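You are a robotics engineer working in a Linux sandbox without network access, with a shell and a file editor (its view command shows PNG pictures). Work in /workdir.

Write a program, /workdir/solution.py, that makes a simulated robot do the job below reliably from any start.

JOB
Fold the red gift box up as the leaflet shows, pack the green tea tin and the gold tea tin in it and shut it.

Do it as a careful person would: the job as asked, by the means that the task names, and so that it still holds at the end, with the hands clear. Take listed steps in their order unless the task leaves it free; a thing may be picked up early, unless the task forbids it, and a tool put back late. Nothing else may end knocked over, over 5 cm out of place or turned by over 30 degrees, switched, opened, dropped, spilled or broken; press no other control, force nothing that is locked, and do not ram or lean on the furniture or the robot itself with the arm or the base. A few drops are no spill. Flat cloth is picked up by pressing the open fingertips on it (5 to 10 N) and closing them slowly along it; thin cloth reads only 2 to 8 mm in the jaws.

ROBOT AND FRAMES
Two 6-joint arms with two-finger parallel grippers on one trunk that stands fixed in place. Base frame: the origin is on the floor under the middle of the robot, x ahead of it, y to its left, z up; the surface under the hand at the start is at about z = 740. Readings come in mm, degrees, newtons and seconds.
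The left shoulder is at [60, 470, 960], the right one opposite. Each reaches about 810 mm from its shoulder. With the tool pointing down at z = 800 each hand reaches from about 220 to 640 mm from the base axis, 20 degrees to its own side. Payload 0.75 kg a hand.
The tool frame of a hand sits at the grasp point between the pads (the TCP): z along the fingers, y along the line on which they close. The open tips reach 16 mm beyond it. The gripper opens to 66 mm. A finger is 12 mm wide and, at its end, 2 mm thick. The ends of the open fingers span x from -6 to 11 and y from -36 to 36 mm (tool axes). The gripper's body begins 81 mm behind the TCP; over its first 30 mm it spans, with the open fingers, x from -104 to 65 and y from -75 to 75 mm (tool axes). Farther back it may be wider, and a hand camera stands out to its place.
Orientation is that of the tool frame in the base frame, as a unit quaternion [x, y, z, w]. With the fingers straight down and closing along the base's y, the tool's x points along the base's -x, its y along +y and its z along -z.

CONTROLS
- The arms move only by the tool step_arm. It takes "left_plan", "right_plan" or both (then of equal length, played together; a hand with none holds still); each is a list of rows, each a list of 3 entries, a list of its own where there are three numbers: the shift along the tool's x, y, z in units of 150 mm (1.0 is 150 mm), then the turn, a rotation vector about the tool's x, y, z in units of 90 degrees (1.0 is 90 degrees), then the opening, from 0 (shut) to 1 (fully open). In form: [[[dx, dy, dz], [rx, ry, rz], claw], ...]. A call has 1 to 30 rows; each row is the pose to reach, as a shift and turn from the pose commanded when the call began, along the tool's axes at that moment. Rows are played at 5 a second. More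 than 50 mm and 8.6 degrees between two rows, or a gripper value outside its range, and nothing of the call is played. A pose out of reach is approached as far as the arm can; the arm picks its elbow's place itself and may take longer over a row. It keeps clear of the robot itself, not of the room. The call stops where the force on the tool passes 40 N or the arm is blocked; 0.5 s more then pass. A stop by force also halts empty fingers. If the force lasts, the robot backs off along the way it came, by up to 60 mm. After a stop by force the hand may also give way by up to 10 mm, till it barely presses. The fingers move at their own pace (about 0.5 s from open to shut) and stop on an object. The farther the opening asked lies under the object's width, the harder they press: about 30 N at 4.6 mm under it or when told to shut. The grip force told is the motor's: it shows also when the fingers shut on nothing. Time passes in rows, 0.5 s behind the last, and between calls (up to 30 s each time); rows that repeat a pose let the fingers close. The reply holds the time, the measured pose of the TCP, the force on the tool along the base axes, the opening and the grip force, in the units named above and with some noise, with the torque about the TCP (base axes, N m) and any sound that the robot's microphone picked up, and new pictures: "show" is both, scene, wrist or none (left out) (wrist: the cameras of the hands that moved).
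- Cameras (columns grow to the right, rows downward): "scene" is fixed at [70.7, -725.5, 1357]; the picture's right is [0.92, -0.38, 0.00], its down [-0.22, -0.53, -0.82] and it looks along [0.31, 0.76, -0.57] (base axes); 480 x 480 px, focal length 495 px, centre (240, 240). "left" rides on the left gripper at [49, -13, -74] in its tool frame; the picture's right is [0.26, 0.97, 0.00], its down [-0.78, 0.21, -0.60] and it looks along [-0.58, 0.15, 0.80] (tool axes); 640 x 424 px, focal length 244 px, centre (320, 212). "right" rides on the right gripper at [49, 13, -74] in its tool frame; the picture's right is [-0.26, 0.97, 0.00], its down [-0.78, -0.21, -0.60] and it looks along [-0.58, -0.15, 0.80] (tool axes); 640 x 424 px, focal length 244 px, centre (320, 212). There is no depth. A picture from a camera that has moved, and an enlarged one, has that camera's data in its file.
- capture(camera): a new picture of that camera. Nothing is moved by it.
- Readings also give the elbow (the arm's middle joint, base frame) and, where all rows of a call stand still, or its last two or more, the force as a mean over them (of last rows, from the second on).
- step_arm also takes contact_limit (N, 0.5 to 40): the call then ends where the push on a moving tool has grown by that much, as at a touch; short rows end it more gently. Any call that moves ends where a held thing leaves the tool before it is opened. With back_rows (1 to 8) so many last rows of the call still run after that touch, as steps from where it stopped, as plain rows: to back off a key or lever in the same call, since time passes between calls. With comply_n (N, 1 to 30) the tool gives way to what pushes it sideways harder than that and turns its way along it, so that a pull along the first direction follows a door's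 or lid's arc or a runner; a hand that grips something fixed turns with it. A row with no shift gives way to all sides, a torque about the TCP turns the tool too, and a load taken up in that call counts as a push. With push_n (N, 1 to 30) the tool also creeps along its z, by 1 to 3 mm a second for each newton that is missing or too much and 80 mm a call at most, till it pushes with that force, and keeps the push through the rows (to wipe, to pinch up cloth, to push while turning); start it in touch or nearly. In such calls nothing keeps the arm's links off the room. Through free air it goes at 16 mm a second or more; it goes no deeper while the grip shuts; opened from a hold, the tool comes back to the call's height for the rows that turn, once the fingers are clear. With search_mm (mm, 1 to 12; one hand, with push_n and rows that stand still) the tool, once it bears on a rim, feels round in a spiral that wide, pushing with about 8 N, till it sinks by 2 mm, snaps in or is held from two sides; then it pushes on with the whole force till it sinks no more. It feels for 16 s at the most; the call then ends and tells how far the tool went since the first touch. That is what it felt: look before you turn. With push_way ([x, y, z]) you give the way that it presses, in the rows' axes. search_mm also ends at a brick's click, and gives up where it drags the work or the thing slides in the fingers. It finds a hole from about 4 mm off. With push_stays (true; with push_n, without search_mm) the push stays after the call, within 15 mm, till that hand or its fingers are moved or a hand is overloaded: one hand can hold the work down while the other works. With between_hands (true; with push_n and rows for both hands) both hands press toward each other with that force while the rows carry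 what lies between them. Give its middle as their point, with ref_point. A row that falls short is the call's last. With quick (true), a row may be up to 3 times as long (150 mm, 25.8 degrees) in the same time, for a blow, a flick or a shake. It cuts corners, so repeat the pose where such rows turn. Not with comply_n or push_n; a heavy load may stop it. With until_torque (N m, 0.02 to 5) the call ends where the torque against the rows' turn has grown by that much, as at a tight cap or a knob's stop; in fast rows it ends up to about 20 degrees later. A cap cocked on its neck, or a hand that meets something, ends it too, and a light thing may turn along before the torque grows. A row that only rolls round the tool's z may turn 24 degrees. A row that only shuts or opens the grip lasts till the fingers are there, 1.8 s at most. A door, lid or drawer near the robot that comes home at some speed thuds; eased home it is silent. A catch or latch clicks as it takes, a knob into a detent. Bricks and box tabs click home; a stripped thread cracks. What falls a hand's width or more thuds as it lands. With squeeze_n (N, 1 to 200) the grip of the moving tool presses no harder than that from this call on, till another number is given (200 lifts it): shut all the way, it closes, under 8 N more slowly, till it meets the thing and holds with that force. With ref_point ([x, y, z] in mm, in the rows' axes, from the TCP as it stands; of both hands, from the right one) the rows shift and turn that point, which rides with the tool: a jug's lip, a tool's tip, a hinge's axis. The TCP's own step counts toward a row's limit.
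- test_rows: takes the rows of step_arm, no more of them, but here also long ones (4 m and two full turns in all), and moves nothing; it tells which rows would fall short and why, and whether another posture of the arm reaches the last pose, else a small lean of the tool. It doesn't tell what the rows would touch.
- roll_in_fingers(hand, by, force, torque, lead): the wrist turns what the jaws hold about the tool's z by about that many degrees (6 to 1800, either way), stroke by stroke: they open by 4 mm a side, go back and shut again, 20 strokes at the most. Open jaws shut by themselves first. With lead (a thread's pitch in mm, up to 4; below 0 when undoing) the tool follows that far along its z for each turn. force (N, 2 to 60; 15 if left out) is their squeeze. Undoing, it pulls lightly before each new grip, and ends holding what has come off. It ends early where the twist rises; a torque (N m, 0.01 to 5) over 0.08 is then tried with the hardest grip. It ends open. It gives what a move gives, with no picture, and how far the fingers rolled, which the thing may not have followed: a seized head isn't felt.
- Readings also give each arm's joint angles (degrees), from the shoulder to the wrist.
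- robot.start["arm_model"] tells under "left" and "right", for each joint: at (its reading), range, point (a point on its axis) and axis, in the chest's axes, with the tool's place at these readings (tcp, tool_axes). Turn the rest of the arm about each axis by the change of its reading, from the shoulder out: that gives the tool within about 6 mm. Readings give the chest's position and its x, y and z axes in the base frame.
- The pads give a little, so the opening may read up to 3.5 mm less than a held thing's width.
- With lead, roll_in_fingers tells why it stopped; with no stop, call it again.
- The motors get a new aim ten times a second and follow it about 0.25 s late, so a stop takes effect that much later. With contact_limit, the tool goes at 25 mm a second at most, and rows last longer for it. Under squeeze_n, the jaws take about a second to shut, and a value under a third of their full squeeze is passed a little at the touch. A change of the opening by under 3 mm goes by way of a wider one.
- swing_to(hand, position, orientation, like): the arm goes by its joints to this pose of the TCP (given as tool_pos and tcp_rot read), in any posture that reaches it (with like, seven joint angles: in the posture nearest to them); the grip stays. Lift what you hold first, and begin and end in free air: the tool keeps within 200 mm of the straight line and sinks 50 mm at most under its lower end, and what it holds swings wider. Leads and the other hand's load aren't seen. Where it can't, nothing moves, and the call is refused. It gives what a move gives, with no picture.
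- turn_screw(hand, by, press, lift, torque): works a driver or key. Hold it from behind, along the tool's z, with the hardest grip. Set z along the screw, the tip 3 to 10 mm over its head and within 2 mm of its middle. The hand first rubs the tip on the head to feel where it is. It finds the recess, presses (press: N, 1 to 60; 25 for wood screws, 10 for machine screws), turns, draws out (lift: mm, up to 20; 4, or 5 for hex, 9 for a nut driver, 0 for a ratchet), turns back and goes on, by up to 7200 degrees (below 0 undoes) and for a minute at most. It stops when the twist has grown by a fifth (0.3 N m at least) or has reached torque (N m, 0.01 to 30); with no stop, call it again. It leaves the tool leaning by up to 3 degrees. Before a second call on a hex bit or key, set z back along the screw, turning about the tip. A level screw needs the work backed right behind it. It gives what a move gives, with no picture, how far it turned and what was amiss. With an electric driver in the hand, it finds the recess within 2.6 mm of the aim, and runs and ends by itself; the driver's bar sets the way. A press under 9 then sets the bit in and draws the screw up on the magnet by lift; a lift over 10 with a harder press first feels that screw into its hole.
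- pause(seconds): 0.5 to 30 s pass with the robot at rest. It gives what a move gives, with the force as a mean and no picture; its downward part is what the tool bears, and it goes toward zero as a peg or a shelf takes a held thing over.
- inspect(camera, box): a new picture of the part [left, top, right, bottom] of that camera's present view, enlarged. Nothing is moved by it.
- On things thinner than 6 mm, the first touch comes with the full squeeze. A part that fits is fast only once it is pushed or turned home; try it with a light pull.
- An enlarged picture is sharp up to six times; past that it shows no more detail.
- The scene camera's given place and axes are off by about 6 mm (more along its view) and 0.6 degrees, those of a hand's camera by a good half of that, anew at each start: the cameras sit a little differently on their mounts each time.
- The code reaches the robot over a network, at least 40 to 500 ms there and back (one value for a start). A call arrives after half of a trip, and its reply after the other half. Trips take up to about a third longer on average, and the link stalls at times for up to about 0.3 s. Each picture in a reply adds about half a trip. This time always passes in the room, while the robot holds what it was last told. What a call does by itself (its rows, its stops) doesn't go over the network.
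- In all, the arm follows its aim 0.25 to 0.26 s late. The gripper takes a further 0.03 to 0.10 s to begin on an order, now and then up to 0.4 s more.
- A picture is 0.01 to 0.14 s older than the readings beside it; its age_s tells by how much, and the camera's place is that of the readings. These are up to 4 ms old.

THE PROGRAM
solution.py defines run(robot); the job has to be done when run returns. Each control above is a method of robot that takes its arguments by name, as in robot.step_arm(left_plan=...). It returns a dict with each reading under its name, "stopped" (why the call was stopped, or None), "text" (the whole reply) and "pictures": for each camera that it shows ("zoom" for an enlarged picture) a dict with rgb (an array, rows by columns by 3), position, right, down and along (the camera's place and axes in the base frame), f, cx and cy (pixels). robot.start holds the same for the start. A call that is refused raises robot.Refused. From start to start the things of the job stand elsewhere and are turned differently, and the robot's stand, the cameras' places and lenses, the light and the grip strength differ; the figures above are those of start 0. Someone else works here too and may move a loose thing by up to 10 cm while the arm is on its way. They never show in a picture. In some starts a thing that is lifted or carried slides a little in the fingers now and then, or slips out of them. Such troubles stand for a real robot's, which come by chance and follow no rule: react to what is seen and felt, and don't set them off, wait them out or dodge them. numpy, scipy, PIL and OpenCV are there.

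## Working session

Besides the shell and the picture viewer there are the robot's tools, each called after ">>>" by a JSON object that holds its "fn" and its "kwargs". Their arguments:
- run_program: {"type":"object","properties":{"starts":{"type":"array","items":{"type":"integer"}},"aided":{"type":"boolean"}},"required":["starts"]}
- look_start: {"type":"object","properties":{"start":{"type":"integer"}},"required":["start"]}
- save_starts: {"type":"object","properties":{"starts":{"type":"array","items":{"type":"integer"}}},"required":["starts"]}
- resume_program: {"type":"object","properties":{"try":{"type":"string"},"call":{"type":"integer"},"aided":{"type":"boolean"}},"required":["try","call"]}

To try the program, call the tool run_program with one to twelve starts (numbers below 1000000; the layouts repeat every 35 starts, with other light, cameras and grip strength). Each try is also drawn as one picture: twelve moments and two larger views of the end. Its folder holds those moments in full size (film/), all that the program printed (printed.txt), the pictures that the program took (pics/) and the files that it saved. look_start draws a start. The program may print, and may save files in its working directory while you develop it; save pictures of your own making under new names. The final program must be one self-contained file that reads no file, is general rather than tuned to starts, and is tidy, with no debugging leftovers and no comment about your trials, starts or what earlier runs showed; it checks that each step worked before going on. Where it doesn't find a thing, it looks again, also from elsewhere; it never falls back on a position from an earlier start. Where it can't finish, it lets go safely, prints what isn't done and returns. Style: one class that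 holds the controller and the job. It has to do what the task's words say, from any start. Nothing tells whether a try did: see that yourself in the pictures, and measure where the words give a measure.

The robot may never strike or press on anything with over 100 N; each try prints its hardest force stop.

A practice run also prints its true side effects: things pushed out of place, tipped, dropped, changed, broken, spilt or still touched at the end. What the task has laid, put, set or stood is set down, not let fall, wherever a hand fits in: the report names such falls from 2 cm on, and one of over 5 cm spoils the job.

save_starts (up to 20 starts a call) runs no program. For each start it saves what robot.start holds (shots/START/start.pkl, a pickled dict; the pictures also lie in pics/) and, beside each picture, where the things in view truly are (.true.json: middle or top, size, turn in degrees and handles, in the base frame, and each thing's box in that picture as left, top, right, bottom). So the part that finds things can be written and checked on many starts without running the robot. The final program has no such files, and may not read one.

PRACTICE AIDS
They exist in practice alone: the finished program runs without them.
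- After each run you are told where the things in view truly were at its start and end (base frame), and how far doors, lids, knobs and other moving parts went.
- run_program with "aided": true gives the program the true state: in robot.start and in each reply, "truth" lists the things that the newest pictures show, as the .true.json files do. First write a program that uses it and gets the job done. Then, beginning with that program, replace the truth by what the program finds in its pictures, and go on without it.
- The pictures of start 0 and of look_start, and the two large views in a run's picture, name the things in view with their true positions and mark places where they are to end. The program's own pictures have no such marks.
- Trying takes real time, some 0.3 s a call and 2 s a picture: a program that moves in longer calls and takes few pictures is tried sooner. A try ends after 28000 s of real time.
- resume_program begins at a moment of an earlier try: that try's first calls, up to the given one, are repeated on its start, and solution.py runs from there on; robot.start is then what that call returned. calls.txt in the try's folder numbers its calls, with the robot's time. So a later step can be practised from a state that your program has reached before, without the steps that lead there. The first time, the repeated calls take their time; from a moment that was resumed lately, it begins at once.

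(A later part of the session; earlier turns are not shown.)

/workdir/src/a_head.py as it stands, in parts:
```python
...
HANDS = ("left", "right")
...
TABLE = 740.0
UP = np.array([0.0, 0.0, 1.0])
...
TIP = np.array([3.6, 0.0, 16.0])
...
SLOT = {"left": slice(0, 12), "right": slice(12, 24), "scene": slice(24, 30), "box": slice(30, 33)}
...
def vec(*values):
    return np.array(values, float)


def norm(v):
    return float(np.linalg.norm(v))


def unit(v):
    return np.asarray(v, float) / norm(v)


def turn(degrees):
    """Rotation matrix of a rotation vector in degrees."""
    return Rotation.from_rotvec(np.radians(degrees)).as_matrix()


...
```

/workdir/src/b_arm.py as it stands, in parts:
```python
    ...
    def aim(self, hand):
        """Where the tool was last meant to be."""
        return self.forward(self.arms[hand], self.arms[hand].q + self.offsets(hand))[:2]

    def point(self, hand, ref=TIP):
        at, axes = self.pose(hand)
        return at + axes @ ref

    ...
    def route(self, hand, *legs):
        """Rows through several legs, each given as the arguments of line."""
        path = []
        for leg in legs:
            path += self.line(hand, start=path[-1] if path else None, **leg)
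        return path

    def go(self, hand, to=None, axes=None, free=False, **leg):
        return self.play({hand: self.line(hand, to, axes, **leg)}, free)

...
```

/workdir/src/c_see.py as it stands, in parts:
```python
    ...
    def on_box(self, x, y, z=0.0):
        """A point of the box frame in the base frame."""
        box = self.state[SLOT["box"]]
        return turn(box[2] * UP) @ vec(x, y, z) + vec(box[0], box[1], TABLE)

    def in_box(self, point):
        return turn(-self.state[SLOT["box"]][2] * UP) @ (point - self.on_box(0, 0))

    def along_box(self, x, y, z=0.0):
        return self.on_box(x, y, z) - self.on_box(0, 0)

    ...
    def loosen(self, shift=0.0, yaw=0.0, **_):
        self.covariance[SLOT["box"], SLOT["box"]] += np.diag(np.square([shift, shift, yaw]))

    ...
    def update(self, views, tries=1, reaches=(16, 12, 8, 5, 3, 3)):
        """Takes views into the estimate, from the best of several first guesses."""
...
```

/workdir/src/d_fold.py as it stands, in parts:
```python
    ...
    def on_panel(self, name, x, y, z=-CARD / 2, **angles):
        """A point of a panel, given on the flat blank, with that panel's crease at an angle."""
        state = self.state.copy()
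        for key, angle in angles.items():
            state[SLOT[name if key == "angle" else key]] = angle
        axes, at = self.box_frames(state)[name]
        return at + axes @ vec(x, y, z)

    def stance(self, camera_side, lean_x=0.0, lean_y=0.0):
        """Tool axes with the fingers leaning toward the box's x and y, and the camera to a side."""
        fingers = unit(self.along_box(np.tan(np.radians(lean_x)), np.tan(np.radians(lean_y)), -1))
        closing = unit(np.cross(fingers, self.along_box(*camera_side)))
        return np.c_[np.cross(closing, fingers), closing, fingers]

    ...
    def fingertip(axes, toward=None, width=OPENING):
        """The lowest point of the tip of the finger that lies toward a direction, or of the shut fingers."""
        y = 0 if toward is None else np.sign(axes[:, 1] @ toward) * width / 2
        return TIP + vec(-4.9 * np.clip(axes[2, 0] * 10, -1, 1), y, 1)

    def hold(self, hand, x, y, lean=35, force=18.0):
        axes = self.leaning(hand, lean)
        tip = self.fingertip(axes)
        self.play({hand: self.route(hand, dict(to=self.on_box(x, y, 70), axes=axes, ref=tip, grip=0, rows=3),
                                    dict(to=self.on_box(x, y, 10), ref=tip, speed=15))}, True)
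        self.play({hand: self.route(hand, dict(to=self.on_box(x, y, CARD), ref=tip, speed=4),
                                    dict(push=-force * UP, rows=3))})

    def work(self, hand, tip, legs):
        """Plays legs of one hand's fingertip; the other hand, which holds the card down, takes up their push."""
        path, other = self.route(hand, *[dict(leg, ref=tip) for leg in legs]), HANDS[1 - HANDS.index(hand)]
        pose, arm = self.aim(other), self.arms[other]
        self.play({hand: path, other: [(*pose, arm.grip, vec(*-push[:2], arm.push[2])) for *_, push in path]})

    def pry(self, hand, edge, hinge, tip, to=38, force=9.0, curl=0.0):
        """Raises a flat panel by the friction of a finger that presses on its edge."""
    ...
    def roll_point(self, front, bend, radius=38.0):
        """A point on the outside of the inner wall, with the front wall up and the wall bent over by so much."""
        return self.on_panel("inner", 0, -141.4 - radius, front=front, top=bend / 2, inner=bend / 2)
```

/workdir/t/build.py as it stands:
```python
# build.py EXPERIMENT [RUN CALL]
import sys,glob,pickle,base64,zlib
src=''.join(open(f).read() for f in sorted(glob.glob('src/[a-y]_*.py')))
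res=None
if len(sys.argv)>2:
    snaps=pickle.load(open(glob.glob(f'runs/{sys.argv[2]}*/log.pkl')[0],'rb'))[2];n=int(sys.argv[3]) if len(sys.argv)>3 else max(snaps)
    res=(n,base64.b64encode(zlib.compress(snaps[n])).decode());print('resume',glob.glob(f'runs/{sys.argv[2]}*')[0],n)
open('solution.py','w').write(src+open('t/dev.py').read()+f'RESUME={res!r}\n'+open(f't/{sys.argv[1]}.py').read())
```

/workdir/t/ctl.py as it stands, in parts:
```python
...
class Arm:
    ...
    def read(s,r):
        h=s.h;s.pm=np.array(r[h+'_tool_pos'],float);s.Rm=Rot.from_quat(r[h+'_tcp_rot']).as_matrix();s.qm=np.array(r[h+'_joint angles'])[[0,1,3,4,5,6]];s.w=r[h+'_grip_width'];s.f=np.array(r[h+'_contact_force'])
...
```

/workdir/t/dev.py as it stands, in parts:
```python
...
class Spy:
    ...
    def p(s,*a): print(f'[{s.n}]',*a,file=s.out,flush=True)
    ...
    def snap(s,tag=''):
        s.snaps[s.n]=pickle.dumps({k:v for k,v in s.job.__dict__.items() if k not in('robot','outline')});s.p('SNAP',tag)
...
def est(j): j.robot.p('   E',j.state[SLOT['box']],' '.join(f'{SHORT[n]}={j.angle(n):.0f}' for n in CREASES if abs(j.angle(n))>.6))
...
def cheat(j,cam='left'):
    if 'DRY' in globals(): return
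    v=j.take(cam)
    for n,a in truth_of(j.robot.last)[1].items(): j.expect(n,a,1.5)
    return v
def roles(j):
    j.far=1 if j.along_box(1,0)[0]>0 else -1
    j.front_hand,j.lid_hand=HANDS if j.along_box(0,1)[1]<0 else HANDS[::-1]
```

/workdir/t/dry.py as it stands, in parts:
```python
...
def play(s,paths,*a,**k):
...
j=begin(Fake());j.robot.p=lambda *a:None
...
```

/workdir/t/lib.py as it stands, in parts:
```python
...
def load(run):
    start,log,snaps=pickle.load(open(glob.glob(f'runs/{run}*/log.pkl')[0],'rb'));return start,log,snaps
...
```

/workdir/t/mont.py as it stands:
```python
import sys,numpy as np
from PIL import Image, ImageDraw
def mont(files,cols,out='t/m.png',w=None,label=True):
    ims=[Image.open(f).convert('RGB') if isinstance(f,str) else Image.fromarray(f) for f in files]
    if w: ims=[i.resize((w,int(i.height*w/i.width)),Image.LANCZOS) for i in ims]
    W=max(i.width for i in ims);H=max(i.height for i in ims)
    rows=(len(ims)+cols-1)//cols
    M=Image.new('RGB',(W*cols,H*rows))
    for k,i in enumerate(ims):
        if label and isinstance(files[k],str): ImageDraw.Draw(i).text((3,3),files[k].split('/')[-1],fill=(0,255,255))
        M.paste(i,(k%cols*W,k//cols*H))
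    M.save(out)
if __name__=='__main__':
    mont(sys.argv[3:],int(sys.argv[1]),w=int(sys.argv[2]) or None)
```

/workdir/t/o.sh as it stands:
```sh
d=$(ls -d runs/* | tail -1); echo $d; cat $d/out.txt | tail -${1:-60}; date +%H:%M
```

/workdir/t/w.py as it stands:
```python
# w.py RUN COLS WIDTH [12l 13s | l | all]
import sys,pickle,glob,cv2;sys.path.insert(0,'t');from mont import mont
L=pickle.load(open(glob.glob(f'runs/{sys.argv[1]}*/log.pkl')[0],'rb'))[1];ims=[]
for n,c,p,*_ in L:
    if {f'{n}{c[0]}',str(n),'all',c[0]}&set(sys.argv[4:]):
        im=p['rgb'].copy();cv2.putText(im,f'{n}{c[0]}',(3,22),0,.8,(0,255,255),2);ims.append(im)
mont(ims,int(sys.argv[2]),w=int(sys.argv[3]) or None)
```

View /workdir/t/m.png

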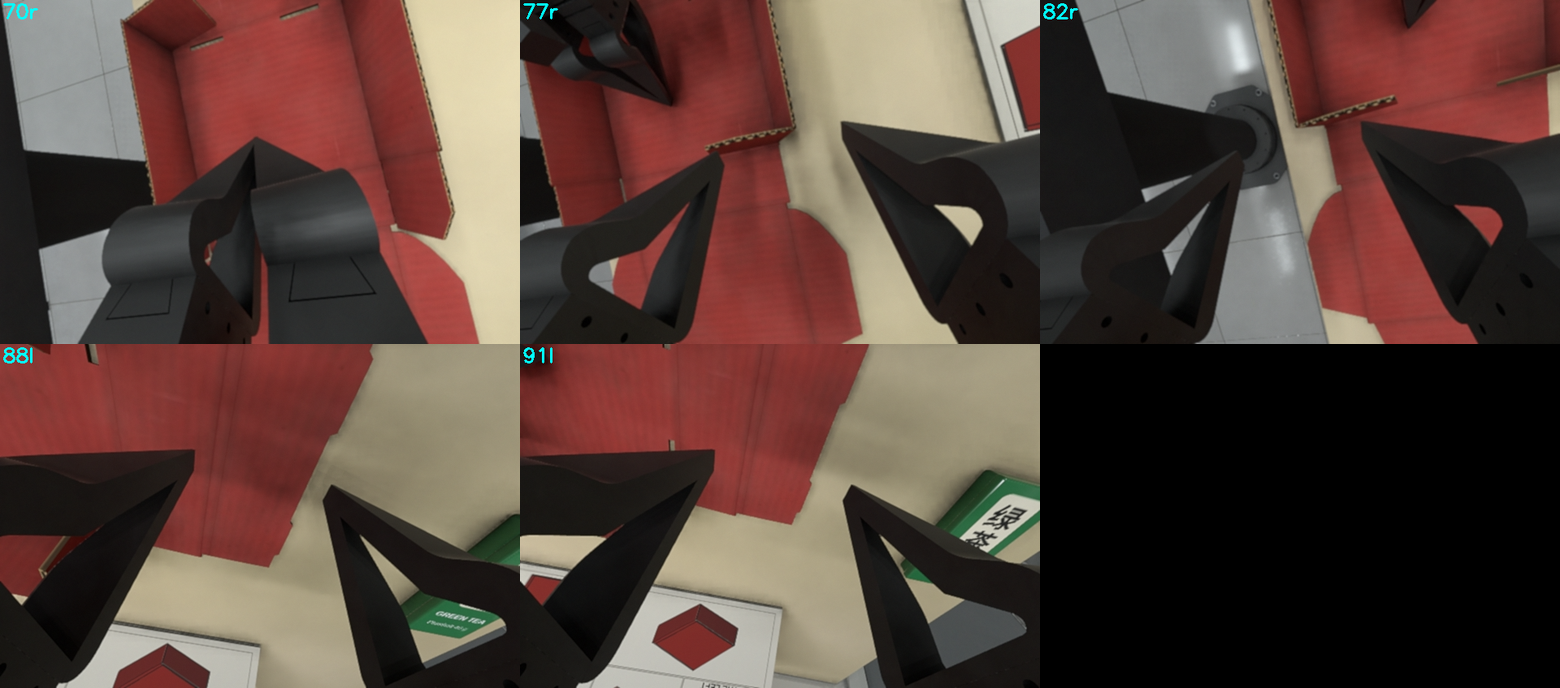

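```bash
cd /workdir; ls pics pics/* | head -30; ls runs/002_start7/pics runs/004_start9/pics runs/005_start4/pics | head -60; cat runs/024_start4/calls.txt | tail -8 | cut -c1-300; cat runs/024_start4/printed.txt | head; python3 -c "
import json;d=json.load(open('shots/4/pics/000_scene.true.json'));print(json.dumps(d)[:3500])"
```

```text
pics:
runs/002_start7/pics:
000_left.json
000_left.png
000_right.json
000_right.png
000_scene.json
000_scene.png
001_zoom.json
001_zoom.png
002_zoom.json
002_zoom.png
003_zoom.json
003_zoom.png
004_zoom.json
004_zoom.png
005_zoom.json
005_zoom.png

runs/004_start9/pics:
000_left.json
000_left.png
000_right.json
000_right.png
000_scene.json
000_scene.png
001_zoom.json
001_zoom.png
002_zoom.json
002_zoom.png
003_zoom.json
003_zoom.png
004_zoom.json
004_zoom.png
005_zoom.json
005_zoom.png
006_zoom.json
006_zoom.png
007_zoom.json
007_zoom.png
008_zoom.json
008_zoom.png
009_zoom.json
009_zoom.png
010_zoom.json
010_zoom.png

runs/005_start4/pics:
000_left.json
000_left.png
000_right.json
000_right.png
000_scene.json
000_scene.png
001_left.json
001_left.png
001_right.json
001_right.png
001_scene.json
001_scene.png
002_left.json
84 181.0 s step_arm
85 183.4 s step_arm
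86 185.0 s step_arm
87 188.8 s step_arm
88 188.9 s capture
89 195.8 s step_arm
90 197.8 s step_arm
91 197.9 s capture
{"time_s": 0.0, "things": [{"name": "red gift box", "centre": [423.0, 35.0, 741.0], "size": [173.0, 163.0, 3.0], "yaw": 180.0, "tilt": 0, "foot_top_z": [740.0, 743.0], "box": [198, 235, 309, 311]}, {"name": "green tea tin", "centre": [471.0, 379.0, 750.0], "size": [56.0, 120.0, 20.0], "yaw": 92.0, "tilt": 0, "foot_top_z": [740.0, 760.0], "box": [100, 376, 189, 436]}, {"name": "red gift box inside", "top": [423.0, 33.0, 743.0], "size": [146.0, 126.0], "yaw": 180.0}, {"name": "gold tea tin", "centre": [509.0, -359.0, 750.0], "size": [56.0, 120.0, 20.0], "yaw": -59.0, "tilt": 0, "foot_top_z": [740.0, 760.0], "box": [258, 157, 303, 172]}, {"name": "red gift box right back ear", "centre": [310.0, -73.0, 741.0], "handles": [[314.0, -95.0, 741.0]], "moves": "turns", "axis": [-1.0, 0.0, 0.0], "pivot": [309.0, -43.0, 741.0], "now": 0.0, "shut_open": [90.0, 0.0], "box": [310, 239, 337, 263]}, {"name": "red gift box wall top", "centre": [423.0, 173.0, 741.0], "moves": "turns", "axis": [1.0, 0.0, 0.0], "pivot": [423.0, 169.0, 741.0], "now": -0.0, "shut_open": [90.0, 0.0], "box": [185, 305, 273, 335]}, {"name": "red gift box inner wall", "centre": [424.0, 202.0, 741.0], "handles": [[424.0, 220.0, 741.0]], "moves": "turns", "axis": [1.0, 0.0, 0.0], "pivot": [423.0, 176.0, 741.0], "now": -0.0, "shut_open": [90.0, 0.0], "box": [173, 308, 272, 358]}, {"name": "red gift box right lid wing", "centre": [320.0, -180.0, 741.0], "handles": [[304.0, -192.0, 741.0]], "moves": "turns", "axis": [0.0, 1.0, 0.0], "pivot": [341.0, -176.0, 741.0], "now": 0.0, "shut_open": [90.0, 0.0], "box": [314, 202, 347, 239]}, {"name": "red gift box front wall", "centre": [423.0, 143.0, 741.0], "moves":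 "turns", "axis": [1.0, 0.0, 0.0], "pivot": [423.0, 116.0, 741.0], "now": -0.0, "shut_open": [90.0, 0.0], "box": [185, 286, 284, 333]}, {"name": "red gift box right front ear", "centre": [310.0, 142.0, 741.0], "handles": [[315.0, 165.0, 741.0]], "moves": "turns", "axis": [1.0, 0.0, 0.0], "pivot": [310.0, 113.0, 741.0], "now": -0.0, "shut_open": [90.0, 0.0], "box": [276, 310, 311, 342]}, {"name": "red gift box back wall", "centre": [423.0, -74.0, 741.0], "moves": "turns", "axis": [-1.0, 0.0, 0.0], "pivot": [423.0, -47.0, 741.0], "now": -0.0, "shut_open": [90.0, 0.0], "box": [231, 223, 315, 255]}, {"name": "red gift box lid", "centre": [423.0, -177.0, 741.0], "moves": "turns", "axis": [-1.0, 0.0, 0.0], "pivot": [423.0, -100.0, 741.0], "now": 0.0, "shut_open": [90.0, 0.0], "box": [246, 186, 331, 239]}, {"name": "red gift box right side", "centre": [310.0, 35.0, 741.0], "moves": "turns", "axis": [0.0, 1.0, 0.0], "pivot": [337.0, 35.0, 741.0], "now": -0.0, "shut_open": [90.0, 0.0], "box": [284, 256, 333, 319]}, {"name": "red gift box left front ear", "centre": [536.0, 142.0, 741.0], "handles": [[526.0, 165.0, 741.0]], "moves": "turns", "axis": [1.0, 0.0, 0.0], "pivot": [537.0, 113.0, 741.0], "now": -0.0, "shut_open": [90.0, 0.0], "box": [165, 278, 197, 306]}, {"name": "red gift box lid flap", "centre": [422.0, -275.0, 741.0], "handles": [[422.0, -290.0, 741.0]], "moves": "turns", "axis": [-1.0, 0.0, 0.0], "pivot": [422.0, -253.0, 741.0], "now": 0.0, "shut_open": [90.0, 0.0], "box": [273, 178, 329, 200]}, {"name": "red gift box left lid wing", "centre": [525.0, -180.0, 741.0], "handles": [[542.0, -193.0, 741.0]], "moves": "turns", "axis": [0.0, -1.0, 0.0], "pivot": [505.0, -177.0, 741.0], "now": 0.0, "shut_open": [90.0, 0.0], "box": [237, 198, 252, 215]}]}ls: cannot access 'pics/*':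 No such file or directory
```

```bash
cd /workdir; python3 t/mont.py 5 300 runs/004_start9/pics/0*_zoom.png
```

```text
(no output)
```

View /workdir/t/m.png

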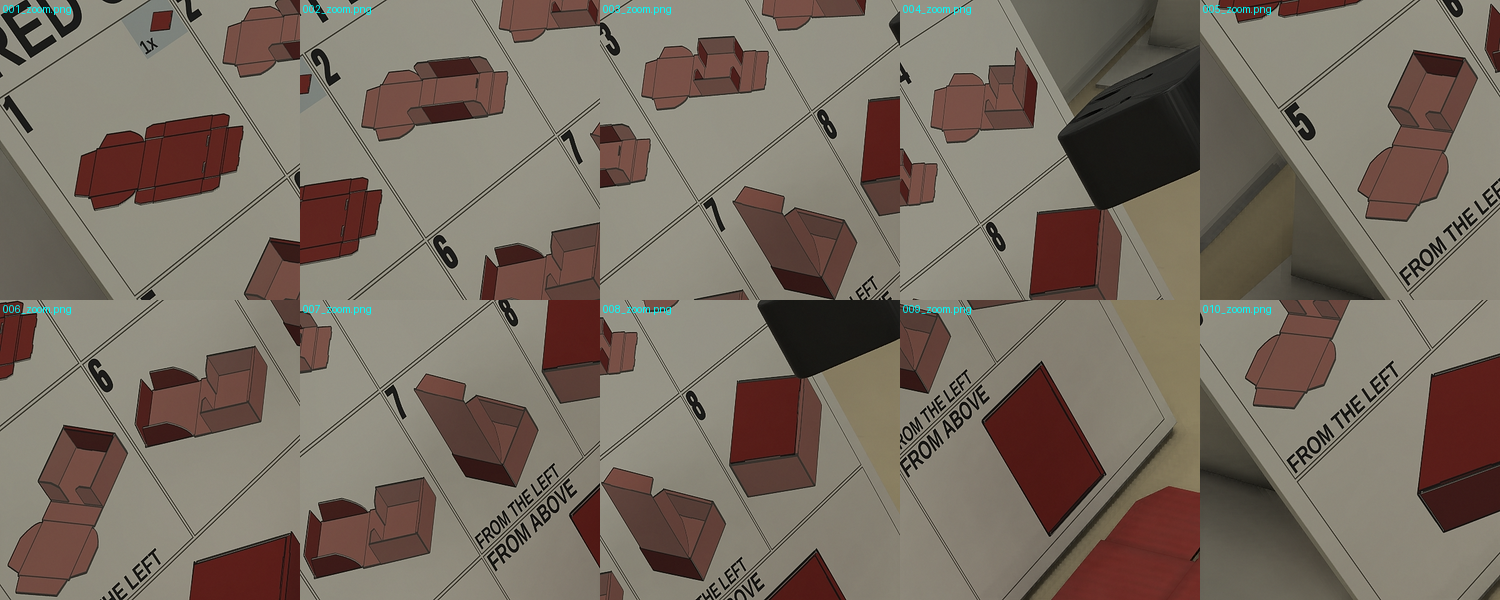

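```bash
cd /workdir; cat > t/x11.py <<'E'
def off(j,h):
    j.play({h:j.route(h,dict(push=0*UP,rows=2),dict(to=j.point(h)*[1,1,0]+vec(0,0,825),speed=15))})
def miss(j,h,tip):
    at,ax=j.aim(h);return j.point(h,tip)-at-ax@tip
def rep(j,h,tip,tag):
    o=HANDS[1-HANDS.index(h)];R=turn(-j.state[SLOT['box']][2]*UP)
    j.robot.p(tag,'tip',j.in_box(j.point(h,tip)),'miss',R@miss(j,h,tip),'other miss',R@miss(j,o,TIP),'F',R@np.array(j.robot.last.get(h+'_contact_force',[0,0,0])),'w',j.arms[h].width)
def pry2(j,h,edge,hinge,tip,to,force,curl):
    out,radius=unit(edge-hinge),norm(edge-hinge)
    j.work(h,tip,[dict(to=edge+5*out+8*UP,speed=12),dict(to=edge+5*out,speed=4,push=-4*UP)]);rep(j,h,tip,'down')
    dz=miss(j,h,tip)[2]*UP
    j.work(h,tip,[dict(to=edge+dz,push=-force*out-3*UP,rows=5)]);rep(j,h,tip,'in')
    d=dz+out*(miss(j,h,tip)@out)
    j.work(h,tip,[dict(to=edge+d,push=-force*out-2*UP,rows=2)]);rep(j,h,tip,'in2');cheat(j,h)
    for a0,a1 in((2,10),(14,to)):
        legs=[]
        for a in np.radians(np.linspace(a0,a1,5)):
            radial=out*np.cos(a)+UP*np.sin(a)
            legs.append(dict(to=hinge+d+(radius-curl*a**2)*radial,speed=4,push=UP-force*radial))
        j.work(h,tip,legs);rep(j,h,tip,'up');cheat(j,h)
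    j.work(h,tip,[dict(to=edge+9*out+radius*np.sin(a)*UP,speed=10,push=0*UP)])
def experiment(j):
    roles(j);F,L=j.front_hand,j.lid_hand
    j.go(L,j.on_box(0,10,15),push=0*UP,rows=3);j.hold(L,0,28,24,20)
    A=j.stance((-j.far,0),0,6);o=j.along_box(0,-1);tip=j.fingertip(A,o)
    j.play({F:j.route(F,dict(to=j.on_box(0,-198,80),axes=A,ref=tip,grip=1),dict(to=j.on_box(0,-198,25),ref=tip))},True)
    j.loosen(3,1);j.update([cheat(j,F)]);est(j);j.robot.snap()
    pry2(j,F,j.on_box(0,-193.3),j.on_box(0,-81.6),tip,45,8,10);cheat(j,F);j.robot.snap()
E
python3 t/build.py x11 024 86 && python3 t/dry.py
```

```text
resume runs/024_start4 86
DRY FAIL 'function' object has no attribute 'get'
   experiment pry2(j,F,j.on_box(0,-193.3),j.on_box(0,-81.6),tip,45,8,10);cheat(j,F);j.robot.snap()
   pry2 j.work(h,tip,[dict(to=edge+5*out+8*UP,speed=12),dict(to=edge+5*out,speed=4,push=-4*UP)]);rep(j,h,tip,'down')
   rep j.robot.p(tag,'tip',j.in_box(j.point(h,tip)),'miss',R@miss(j,h,tip),'other miss',R@miss(j,o,TIP),'F',R@np.array(j.robot.last.get(h+'_contact_force',[0
```

>>> {"fn": "resume_program", "kwargs": {"try": "runs/024_start4", "call": 86, "aided": true}}

```text
start 4: the program ran to its end; ended at 207 s after 15 calls; force stops 0; side effects: gift box is still touched; picture: runs/025_start4/film.png
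truly, at the start (base frame, mm): red gift box middle [423.0, 35.0, 741.0], turned 180.0 degrees; green tea tin middle [471.0, 379.0, 750.0], turned 92.0 degrees; red gift box inside top [423.0, 33.0, 743.0], turned 180.0 degrees; gold tea tin middle [509.0, -359.0, 750.0], turned -59.0 degrees; red gift box right back ear middle [310.0, -73.0, 741.0], turned to 0.0 degrees (shut 90.0, open 0.0); red gift box wall top middle [423.0, 173.0, 741.0], turned to -0.0 degrees (shut 90.0, open 0.0); red gift box inner wall middle [424.0, 202.0, 741.0], turned to -0.0 degrees (shut 90.0, open 0.0); red gift box right lid wing middle [320.0, -180.0, 741.0], turned to 0.0 degrees (shut 90.0, open 0.0); red gift box front wall middle [423.0, 143.0, 741.0], turned to -0.0 degrees (shut 90.0, open 0.0); red gift box right front ear middle [310.0, 142.0, 741.0], turned to -0.0 degrees (shut 90.0, open 0.0); red gift box back wall middle [423.0, -74.0, 741.0], turned to -0.0 degrees (shut 90.0, open 0.0); red gift box lid middle [423.0, -177.0, 741.0], turned to 0.0 degrees (shut 90.0, open 0.0); red gift box right side middle [310.0, 35.0, 741.0], turned to -0.0 degrees (shut 90.0, open 0.0); red gift box left front ear middle [536.0, 142.0, 741.0], turned to -0.0 degrees (shut 90.0, open 0.0); red gift box lid flap middle [422.0, -275.0, 741.0], turned to 0.0 degrees (shut 90.0, open 0.0); red gift box left lid wing middle [525.0, -180.0, 741.0], turned to 0.0 degrees (shut 90.0, open 0.0)
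truly, at the end (base frame, mm): red gift box middle [432.0, 27.0, 741.0], turned -180.0 degrees; green tea tin middle [471.0, 379.0, 750.0], turned 92.0 degrees; red gift box inside top [432.0, 25.0, 743.0], turned -180.0 degrees; gold tea tin middle [509.0, -359.0, 750.0], turned -59.0 degrees; red gift box back wall middle [432.0, -81.0, 741.0], turned to 0.1 degrees (shut 90.0, open 0.0); red gift box right back ear middle [363.0, -50.0, 777.0], turned to 92.2 degrees (shut 90.0, open 0.0); red gift box left back ear middle [501.0, -52.0, 777.0], turned to 88.1 degrees (shut 90.0, open 0.0); red gift box inner wall middle [432.0, 195.0, 742.0], turned to -1.6 degrees (shut 90.0, open 0.0); red gift box wall top middle [432.0, 165.0, 742.0], turned to 1.9 degrees (shut 90.0, open 0.0); red gift box right side middle [336.0, 27.0, 766.0], turned to 68.2 degrees (shut 90.0, open 0.0); red gift box left side middle [528.0, 27.0, 766.0], turned to 69.3 degrees (shut 90.0, open 0.0); red gift box front wall middle [432.0, 135.0, 741.0], turned to -0.0 degrees (shut 90.0, open 0.0); red gift box left front ear middle [500.0, 106.0, 777.0], turned to 89.1 degrees (shut 90.0, open 0.0); red gift box right front ear middle [363.0, 104.0, 777.0], turned to 91.3 degrees (shut 90.0, open 0.0); red gift box lid middle [433.0, -184.0, 742.0], turned to -0.1 degrees (shut 90.0, open 0.0); red gift box right lid wing middle [330.0, -188.0, 742.0], turned to 0.0 degrees (shut 90.0, open 0.0)
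truly, parts that move: red gift box right back ear turns from 90 (shut) to 0 (open) degrees: 0 at the start, -1.2 to 168.6 on the way, 92.2 at the end; red gift box wall top turns from 90 (shut) to 0 (open) degrees: -0 at the start, -0 to 4 on the way, 1.9 at the end; red gift box inner wall turns from 90 (shut) to 0 (open) degrees: -0 at the start, -1.6 to 3.6 on the way, -1.6 at the end; red gift box right lid wing turns from 90 (shut) to 0 (open) degrees: 0 at the start, 0 to 0 on the way, 0 at the end; red gift box front wall turns from 90 (shut) to 0 (open) degrees: -0 at the start, -0 to 3.1 on the way, -0 at the end; red gift box right front ear turns from 90 (shut) to 0 (open) degrees: -0 at the start, -0 to 91.5 on the way, 91.3 at the end; red gift box back wall turns from 90 (shut) to 0 (open) degrees: -0 at the start, -0 to 0.1 on the way, 0.1 at the end; red gift box lid turns from 90 (shut) to 0 (open) degrees: 0 at the start, -0.1 to 0 on the way, -0.1 at the end
```

```bash
cd /workdir; sh t/o.sh 40
```

```text
runs/025_start4
[91]    T [432.0, 27.0, -180.0, 0] s+=68 s-=69 fe+=91 fe-=89 be+=92 be-=88
[91]    E [433.1  25.7 179.7] s+=68 s-=69 fe+=91 fe-=89 be+=92 be-=88 top=-1 inner=-1
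[91] SNAP 
[92] down tip [   2.9 -197.     0.8] miss [2.9 1.3 0.8] other miss [-2.8  0.7  0.7] F [15.2 -9.4 16.1] w 65.8
[93] in tip [   1.1 -191.1    0.9] miss [1.1 2.2 0.1] other miss [-2.7  0.6  0.7] F [ 12.9 -19.7  13.7] w 65.8
[94] in2 tip [   1.  -191.     0.9] miss [1.  0.1 0.1] other miss [-2.7  0.7  0.6] F [ 14.9 -22.4  13.6] w 66.2
[95]    T [432.0, 27.0, -180.0, 0] s+=68 s-=69 fe+=91 fe-=89 be+=92 be-=88
[96] up tip [   1.2 -190.5   13.9] miss [ 1.2 -1.5 -6.2] other miss [-2.7  0.6  0.7] F [  2.7 -13.1  -7.3] w 66.1
[97]    T [432.0, 27.0, -180.0, 0] s+=68 s-=69 fe+=91 fe-=89 be+=92 be-=88 front=3 top=4 inner=4
[98] up tip [   6.7 -144.2   70.2] miss [ 6.6  9.8 -5.2] other miss [-2.5  0.2  0.8] F [ 9.9 -8.6  0.6] w 66.0
[99]    T [432.0, 27.0, -180.0, 0] s+=68 s-=69 fe+=91 fe-=89 be+=92 be-=88 top=2 inner=-2
[101]    T [432.0, 27.0, -180.0, 0] s+=68 s-=69 fe+=91 fe-=89 be+=92 be-=88 top=2 inner=-2
[101] SNAP 
[101] SNAP end
17:57
```

```bash
cd /workdir; python3 - <<'E'
s=open('t/dev.py').read()
s+='''def off(j,h):
    j.play({h:j.route(h,dict(push=0*UP,rows=2),dict(to=j.point(h)*[1,1,0]+vec(0,0,825),speed=15))})
def miss(j,h,tip):
    at,ax=j.aim(h);return j.point(h,tip)-at-ax@tip
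def rep(j,h,tip,tag):
    if 'DRY' in globals(): return
    o=HANDS[1-HANDS.index(h)];R=turn(-j.state[SLOT['box']][2]*UP)
    j.robot.p(tag,'tip',j.in_box(j.point(h,tip)),'miss',R@miss(j,h,tip),'other',R@miss(j,o,TIP),'F',R@np.array(j.robot.last.get(h+'_contact_force',[0,0,0])),'w',j.arms[h].width)
'''
open('t/dev.py','w').write(s)
E
cat > t/x12.py <<'E'
def experiment(j):
    roles(j);F,L=j.front_hand,j.lid_hand
    A=j.stance((-j.far,0),0,6);o=j.along_box(0,-1);tip=j.fingertip(A,o)
    j.pry(F,j.on_box(0,-193.3),j.on_box(0,-138),tip,55,8,0);cheat(j,F);j.robot.snap()
    # scoop
    def key(f,t,lean,w,r=26):
        A=j.stance((-j.far,0),0,lean);tip=j.fingertip(A,-o,w)
        b=np.radians(f+2*t-90)
        return dict(to=j.roll_point(f,2*t,r),axes=A,ref=tip,grip=w/66,speed=6)
    A=j.stance((-j.far,0),0,42);tip=j.fingertip(A)
    j.play({F:j.route(F,dict(to=j.on_box(0,-210,50),axes=A,ref=tip,grip=0),dict(to=j.on_box(0,-205,10),ref=tip,speed=12))},True)
    j.play({F:j.route(F,dict(to=j.on_box(0,-203,2),ref=tip,speed=4),dict(to=j.on_box(0,-185,2.5),ref=tip,speed=5))});rep(j,F,tip,'under');cheat(j,F)
    j.play({F:j.route(F,dict(to=j.on_box(0,-176,12),ref=tip,speed=4),dict(to=j.on_box(0,-167,20),ref=tip,speed=4))});rep(j,F,tip,'under');cheat(j,F);j.robot.snap()
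    for ks in([(25,8,42,0),(40,11,42,0),(55,13,42,0)],[(70,16,42,0),(85,20,42,0)],[(90,30,42,0),(90,37,42,30),(90,45,35,38)]):
        legs=[key(*k) for k in ks];j.play({F:j.route(F,*legs)});rep(j,F,legs[-1]['ref'],'roll');cheat(j,L)
    j.robot.snap()
E
python3 t/build.py x12 025 91 && python3 t/dry.py
```

```text
resume runs/025_start4 91
dry ok 7 calls 24.2 s
```

>>> {"fn": "resume_program", "kwargs": {"try": "runs/025_start4", "call": 91, "aided": true}}

```text
start 4: the program ran to its end; ended at 217 s after 13 calls; force stops 0; side effects: gift box is still touched; gift box inner is still touched; picture: runs/026_start4/film.png
truly, at the start (base frame, mm): red gift box middle [423.0, 35.0, 741.0], turned 180.0 degrees; green tea tin middle [471.0, 379.0, 750.0], turned 92.0 degrees; red gift box inside top [423.0, 33.0, 743.0], turned 180.0 degrees; gold tea tin middle [509.0, -359.0, 750.0], turned -59.0 degrees; red gift box right back ear middle [310.0, -73.0, 741.0], turned to 0.0 degrees (shut 90.0, open 0.0); red gift box wall top middle [423.0, 173.0, 741.0], turned to -0.0 degrees (shut 90.0, open 0.0); red gift box inner wall middle [424.0, 202.0, 741.0], turned to -0.0 degrees (shut 90.0, open 0.0); red gift box right lid wing middle [320.0, -180.0, 741.0], turned to 0.0 degrees (shut 90.0, open 0.0); red gift box front wall middle [423.0, 143.0, 741.0], turned to -0.0 degrees (shut 90.0, open 0.0); red gift box right front ear middle [310.0, 142.0, 741.0], turned to -0.0 degrees (shut 90.0, open 0.0); red gift box back wall middle [423.0, -74.0, 741.0], turned to -0.0 degrees (shut 90.0, open 0.0); red gift box lid middle [423.0, -177.0, 741.0], turned to 0.0 degrees (shut 90.0, open 0.0); red gift box right side middle [310.0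, 35.0, 741.0], turned to -0.0 degrees (shut 90.0, open 0.0); red gift box left front ear middle [536.0, 142.0, 741.0], turned to -0.0 degrees (shut 90.0, open 0.0); red gift box lid flap middle [422.0, -275.0, 741.0], turned to 0.0 degrees (shut 90.0, open 0.0); red gift box left lid wing middle [525.0, -180.0, 741.0], turned to 0.0 degrees (shut 90.0, open 0.0)
truly, at the end (base frame, mm): red gift box middle [433.0, 24.0, 741.0], turned 179.0 degrees; green tea tin middle [471.0, 379.0, 750.0], turned 92.0 degrees; red gift box inside top [433.0, 22.0, 743.0], turned 179.0 degrees; gold tea tin middle [509.0, -359.0, 750.0], turned -59.0 degrees; red gift box inner wall middle [434.0, 79.0, 808.0], turned to 43.4 degrees (shut 90.0, open 0.0); red gift box wall top middle [434.0, 105.0, 798.0], turned to 31.0 degrees (shut 90.0, open 0.0); red gift box front wall middle [434.0, 106.0, 768.0], turned to 88.1 degrees (shut 90.0, open 0.0); red gift box back wall middle [432.0, -85.0, 741.0], turned to 0.1 degrees (shut 90.0, open 0.0); red gift box right back ear middle [365.0, -52.0, 776.0], turned to 92.2 degrees (shut 90.0, open 0.0); red gift box left back ear middle [499.0, -56.0, 776.0], turned to 88.1 degrees (shut 90.0, open 0.0); red gift box left front ear middle [502.0, 94.0, 776.0], turned to 104.5 degrees (shut 90.0, open 0.0); red gift box right front ear middle [366.0, 95.0, 776.0], turned to 105.6 degrees (shut 90.0, open 0.0); red gift box left side middle [528.0, 22.0, 767.0], turned to 71.6 degrees (shut 90.0, open 0.0); red gift box right side middle [338.0, 25.0, 767.0], turned to 70.8 degrees (shut 90.0, open 0.0); red gift box lid middle [430.0, -187.0, 742.0], turned to -0.1 degrees (shut 90.0, open 0.0); red gift box right lid wing middle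 [328.0, -189.0, 742.0], turned to 0.0 degrees (shut 90.0, open 0.0)
truly, parts that move: red gift box right back ear turns from 90 (shut) to 0 (open) degrees: 0 at the start, 0 to 92.2 on the way, 92.2 at the end; red gift box wall top turns from 90 (shut) to 0 (open) degrees: -0 at the start, -0 to 31 on the way, 31 at the end; red gift box inner wall turns from 90 (shut) to 0 (open) degrees: -0 at the start, -0 to 43.4 on the way, 43.4 at the end; red gift box right lid wing turns from 90 (shut) to 0 (open) degrees: 0 at the start, 0 to 0 on the way, 0 at the end; red gift box front wall turns from 90 (shut) to 0 (open) degrees: -0 at the start, -0.1 to 88.1 on the way, 88.1 at the end; red gift box right front ear turns from 90 (shut) to 0 (open) degrees: -0 at the start, -0 to 105.6 on the way, 105.6 at the end; red gift box back wall turns from 90 (shut) to 0 (open) degrees: -0 at the start, -0 to 0.1 on the way, 0.1 at the end; red gift box lid turns from 90 (shut) to 0 (open) degrees: 0 at the start, -0.1 to 0 on the way, -0.1 at the end
```

```bash
cd /workdir; sh t/o.sh 40
```

```text
runs/026_start4
[93]    T [432.0, 26.0, -180.0, 0] s+=68 s-=69 fe+=91 fe-=89 be+=92 be-=88 top=3 inner=6
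[93] SNAP 
[95] under tip [  -3.2 -189.2    2. ] miss [-3.2 -4.2 -0.5] other [-2.7  0.7  1. ] F [  8.  -11.   12.3] w 0.0
[96]    T [432.0, 26.0, -180.0, 0] s+=68 s-=69 fe+=91 fe-=89 be+=92 be-=88 top=3 inner=6
[97] under tip [  -7.1 -181.    18.3] miss [ -7.1 -14.   -1.7] other [-3.8  3.1  1.1] F [  4.5 -17.6  -1.1] w 0.0
[98]    T [433.0, 24.0, 179.0, 0] s+=68 s-=69 fe+=91 fe-=89 be+=92 be-=88 top=11 inner=16
[98] SNAP 
[99] roll tip [  -2.7 -122.1   75. ] miss [-2.7 -2.1 -1.6] other [-3.6  3.6  0.8] F [ 1.  -2.6 -6. ] w 0.0
[100]    T [433.0, 24.0, 179.0, 0] s+=68 s-=69 fe+=91 fe-=89 be+=92 be-=88 front=44 top=15 inner=30
[101] roll tip [ -1.3 -70.9  83.5] miss [-1.3 -0.2  0.6] other [-3.6  3.5  0.8] F [ 8.4 -6.5  5.3] w 0.0
[102]    T [433.0, 24.0, 179.0, 0] s+=68 s-=69 fe+=91 fe-=89 be+=92 be-=88 front=82 top=14 inner=28
[103] roll tip [ -1.9 -33.   90.7] miss [-1.9 17.9 30.1] other [-3.8  3.5  0.7] F [ 6.3 -0.8 26. ] w 34.6
[104]    T [433.0, 24.0, 179.0, 0] s+=71 s-=72 fe+=106 fe-=104 be+=92 be-=88 front=88 top=31 inner=43
[104] SNAP 
[104] SNAP end
18:01
```

```bash
cd /workdir; python3 t/w.py 026 3 520 all
```

```text
(no output)
```

View /workdir/t/m.png

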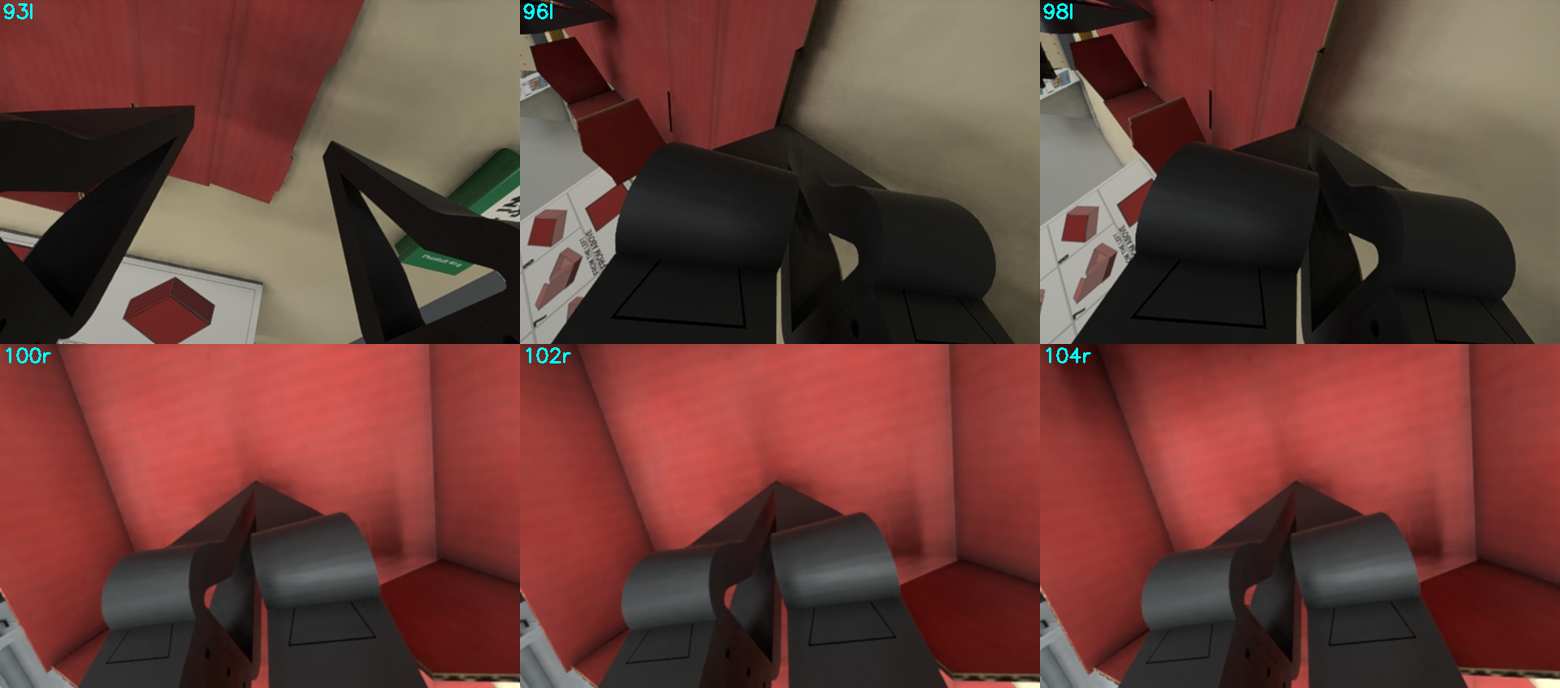

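View /workdir/runs/026_start4/film.png

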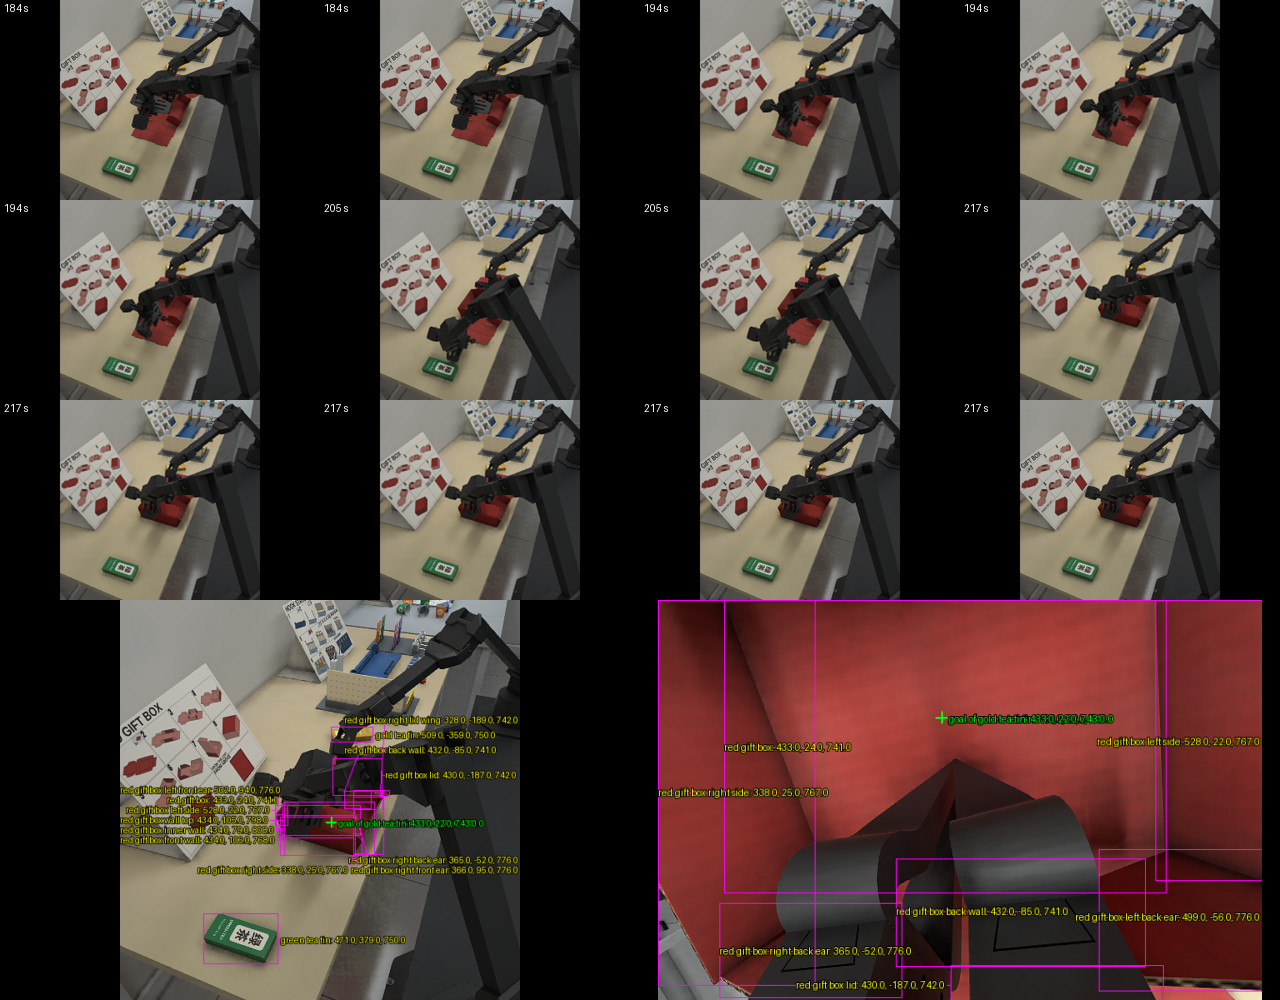

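```bash
cd /workdir; cat > t/x13.py <<'E'
def rows_of(j,keys,step=5.):
    """keys: front, top, inner, radius, lean, width, push_y, push_z"""
    def row(k,w):
        A=j.stance((-j.far,0),0,k[4]);tip=j.fingertip(A,j.along_box(0,1),w)
        P=j.on_panel('inner',0,-141.4-k[3],front=k[0],top=k[1],inner=k[2]);P[2]=max(P[2],TABLE+3)
        return P,(P-A@tip,A,w/66,j.along_box(0,k[6],k[7])),tip
    keys=np.array(keys,float);out=[];w=j.arms[j.front_hand].grip*66
    for a,b in zip(keys,keys[1:]):
        n=int(max(norm(row(a,0)[0]-row(b,0)[0])/step,abs(a[4]-b[4])/4,abs(a[5]-b[5])/12))+1
        for t in np.arange(1,n+1)/n:
            k=a+(b-a)*t
            if abs(k[5]-w)>3.2: w=k[5]
            out.append(row(k,w)[1])
    return out,row(k,w)[2]
def both(j,h,path):
    o=HANDS[1-HANDS.index(h)];pose,arm=j.aim(o),j.arms[o]
    j.play({h:path,o:[(*pose,arm.grip,vec(*-push[:2],arm.push[2])) for *_,push in path]})
def experiment(j):
    roles(j);F,L=j.front_hand,j.lid_hand
    A=j.stance((-j.far,0),0,42);tip=j.fingertip(A)
    j.play({F:j.route(F,dict(to=j.on_box(0,-210,50),axes=A,ref=tip,grip=0),dict(to=j.on_box(0,-205,10),ref=tip,speed=12))},True)
    j.play({F:j.route(F,dict(to=j.on_box(0,-201,3),ref=tip,speed=4),dict(to=j.on_box(0,-186,3),ref=tip,speed=5))});rep(j,F,tip,'under')
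    K=[(0,3,4,44,42,0,0,0),(6,9,16,44,42,0,1,1),(25,13,24,42,42,0,1,1),(45,15,28,34,42,0,3,1),(65,15,28,29,42,0,4,1),(86,15,28,29,42,0,5,0),(86,15,28,29,42,60,5,0),
       (90,24,36,29,42,53,5,-5),(90,30,45,29,42,47,5,-8),(90,36,54,29,38,44,4,-10),(90,50,70,29,25,35,4,-12),(90,68,82,29,10,22,4,-10),(90,90,90,29,0,6,4,-6)]
    for a,b in((0,2),(2,6),(6,9),(9,10),(10,11),(11,12)):
        path,tip=rows_of(j,K[a:b+1]);both(j,F,path);rep(j,F,tip,'roll');cheat(j,L)
        if b==6:j.robot.snap()
    j.play({F:j.route(F,dict(grip=.5,rows=3,push=0*UP),dict(to=j.on_box(0,-78,100)))});cheat(j,F)
    j.robot.snap()
E
python3 t/build.py x13 026 93 && python3 t/dry.py
```

```text
resume runs/026_start4 93
['both:763', 'experiment:772'] q5=43 el=68 {'hands': -1}
['experiment:774'] q5=64 el=67 {'hands': -1}
dry ok 9 calls 25.4 s
```

>>> {"fn": "resume_program", "kwargs": {"try": "runs/026_start4", "call": 93, "aided": true}}

```text
start 4: the program ran to its end; ended at 224 s after 16 calls; force stops 1, the hardest at 40 N; side effects: gift box is still touched; picture: runs/027_start4/film.png
truly, at the start (base frame, mm): red gift box middle [423.0, 35.0, 741.0], turned 180.0 degrees; green tea tin middle [471.0, 379.0, 750.0], turned 92.0 degrees; red gift box inside top [423.0, 33.0, 743.0], turned 180.0 degrees; gold tea tin middle [509.0, -359.0, 750.0], turned -59.0 degrees; red gift box right back ear middle [310.0, -73.0, 741.0], turned to 0.0 degrees (shut 90.0, open 0.0); red gift box wall top middle [423.0, 173.0, 741.0], turned to -0.0 degrees (shut 90.0, open 0.0); red gift box inner wall middle [424.0, 202.0, 741.0], turned to -0.0 degrees (shut 90.0, open 0.0); red gift box right lid wing middle [320.0, -180.0, 741.0], turned to 0.0 degrees (shut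 90.0, open 0.0); red gift box front wall middle [423.0, 143.0, 741.0], turned to -0.0 degrees (shut 90.0, open 0.0); red gift box right front ear middle [310.0, 142.0, 741.0], turned to -0.0 degrees (shut 90.0, open 0.0); red gift box back wall middle [423.0, -74.0, 741.0], turned to -0.0 degrees (shut 90.0, open 0.0); red gift box lid middle [423.0, -177.0, 741.0], turned to 0.0 degrees (shut 90.0, open 0.0); red gift box right side middle [310.0, 35.0, 741.0], turned to -0.0 degrees (shut 90.0, open 0.0); red gift box left front ear middle [536.0, 142.0, 741.0], turned to -0.0 degrees (shut 90.0, open 0.0); red gift box lid flap middle [422.0, -275.0, 741.0], turned to 0.0 degrees (shut 90.0, open 0.0); red gift box left lid wing middle [525.0, -180.0, 741.0], turned to 0.0 degrees (shut 90.0, open 0.0)
truly, at the end (base frame, mm): red gift box middle [429.0, 27.0, 741.0], turned 180.0 degrees; green tea tin middle [471.0, 379.0, 750.0], turned 92.0 degrees; red gift box inside top [429.0, 25.0, 743.0], turned 180.0 degrees; red gift box inner wall middle [429.0, 120.0, 819.0], turned to 8.9 degrees (shut 90.0, open 0.0); red gift box wall top middle [429.0, 132.0, 792.0], turned to 43.4 degrees (shut 90.0, open 0.0); red gift box back wall middle [429.0, -81.0, 741.0], turned to 0.0 degrees (shut 90.0, open 0.0); red gift box left back ear middle [501.0, -52.0, 778.0], turned to 87.7 degrees (shut 90.0, open 0.0); red gift box right back ear middle [357.0, -50.0, 778.0], turned to 91.8 degrees (shut 90.0, open 0.0); red gift box front wall middle [429.0, 121.0, 765.0], turned to 62.8 degrees (shut 90.0, open 0.0); red gift box left side middle [528.0, 27.0, 765.0], turned to 63.0 degrees (shut 90.0, open 0.0); red gift box left front ear middle [502.0, 104.0,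 778.0], turned to 92.2 degrees (shut 90.0, open 0.0); red gift box right side middle [331.0, 27.0, 765.0], turned to 64.0 degrees (shut 90.0, open 0.0); red gift box right front ear middle [357.0, 103.0, 778.0], turned to 93.7 degrees (shut 90.0, open 0.0); red gift box lid middle [429.0, -184.0, 741.0], turned to -0.0 degrees (shut 90.0, open 0.0); red gift box left lid wing middle [531.0, -188.0, 742.0], turned to 0.0 degrees (shut 90.0, open 0.0); red gift box right lid wing middle [327.0, -187.0, 742.0], turned to 0.1 degrees (shut 90.0, open 0.0)
truly, parts that move: red gift box right back ear turns from 90 (shut) to 0 (open) degrees: 0 at the start, 0 to 92.2 on the way, 91.8 at the end; red gift box wall top turns from 90 (shut) to 0 (open) degrees: -0 at the start, -0 to 64.7 on the way, 43.4 at the end; red gift box inner wall turns from 90 (shut) to 0 (open) degrees: -0 at the start, -0 to 21.9 on the way, 8.9 at the end; red gift box right lid wing turns from 90 (shut) to 0 (open) degrees: 0 at the start, 0 to 0.1 on the way, 0.1 at the end; red gift box front wall turns from 90 (shut) to 0 (open) degrees: -0 at the start, -0 to 111.5 on the way, 62.8 at the end; red gift box right front ear turns from 90 (shut) to 0 (open) degrees: -0 at the start, -0 to 155.2 on the way, 93.7 at the end; red gift box back wall turns from 90 (shut) to 0 (open) degrees: -0 at the start, -0 to 0.1 on the way, 0 at the end; red gift box lid turns from 90 (shut) to 0 (open) degrees: 0 at the start, -0.1 to 0 on the way, -0 at the end
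```

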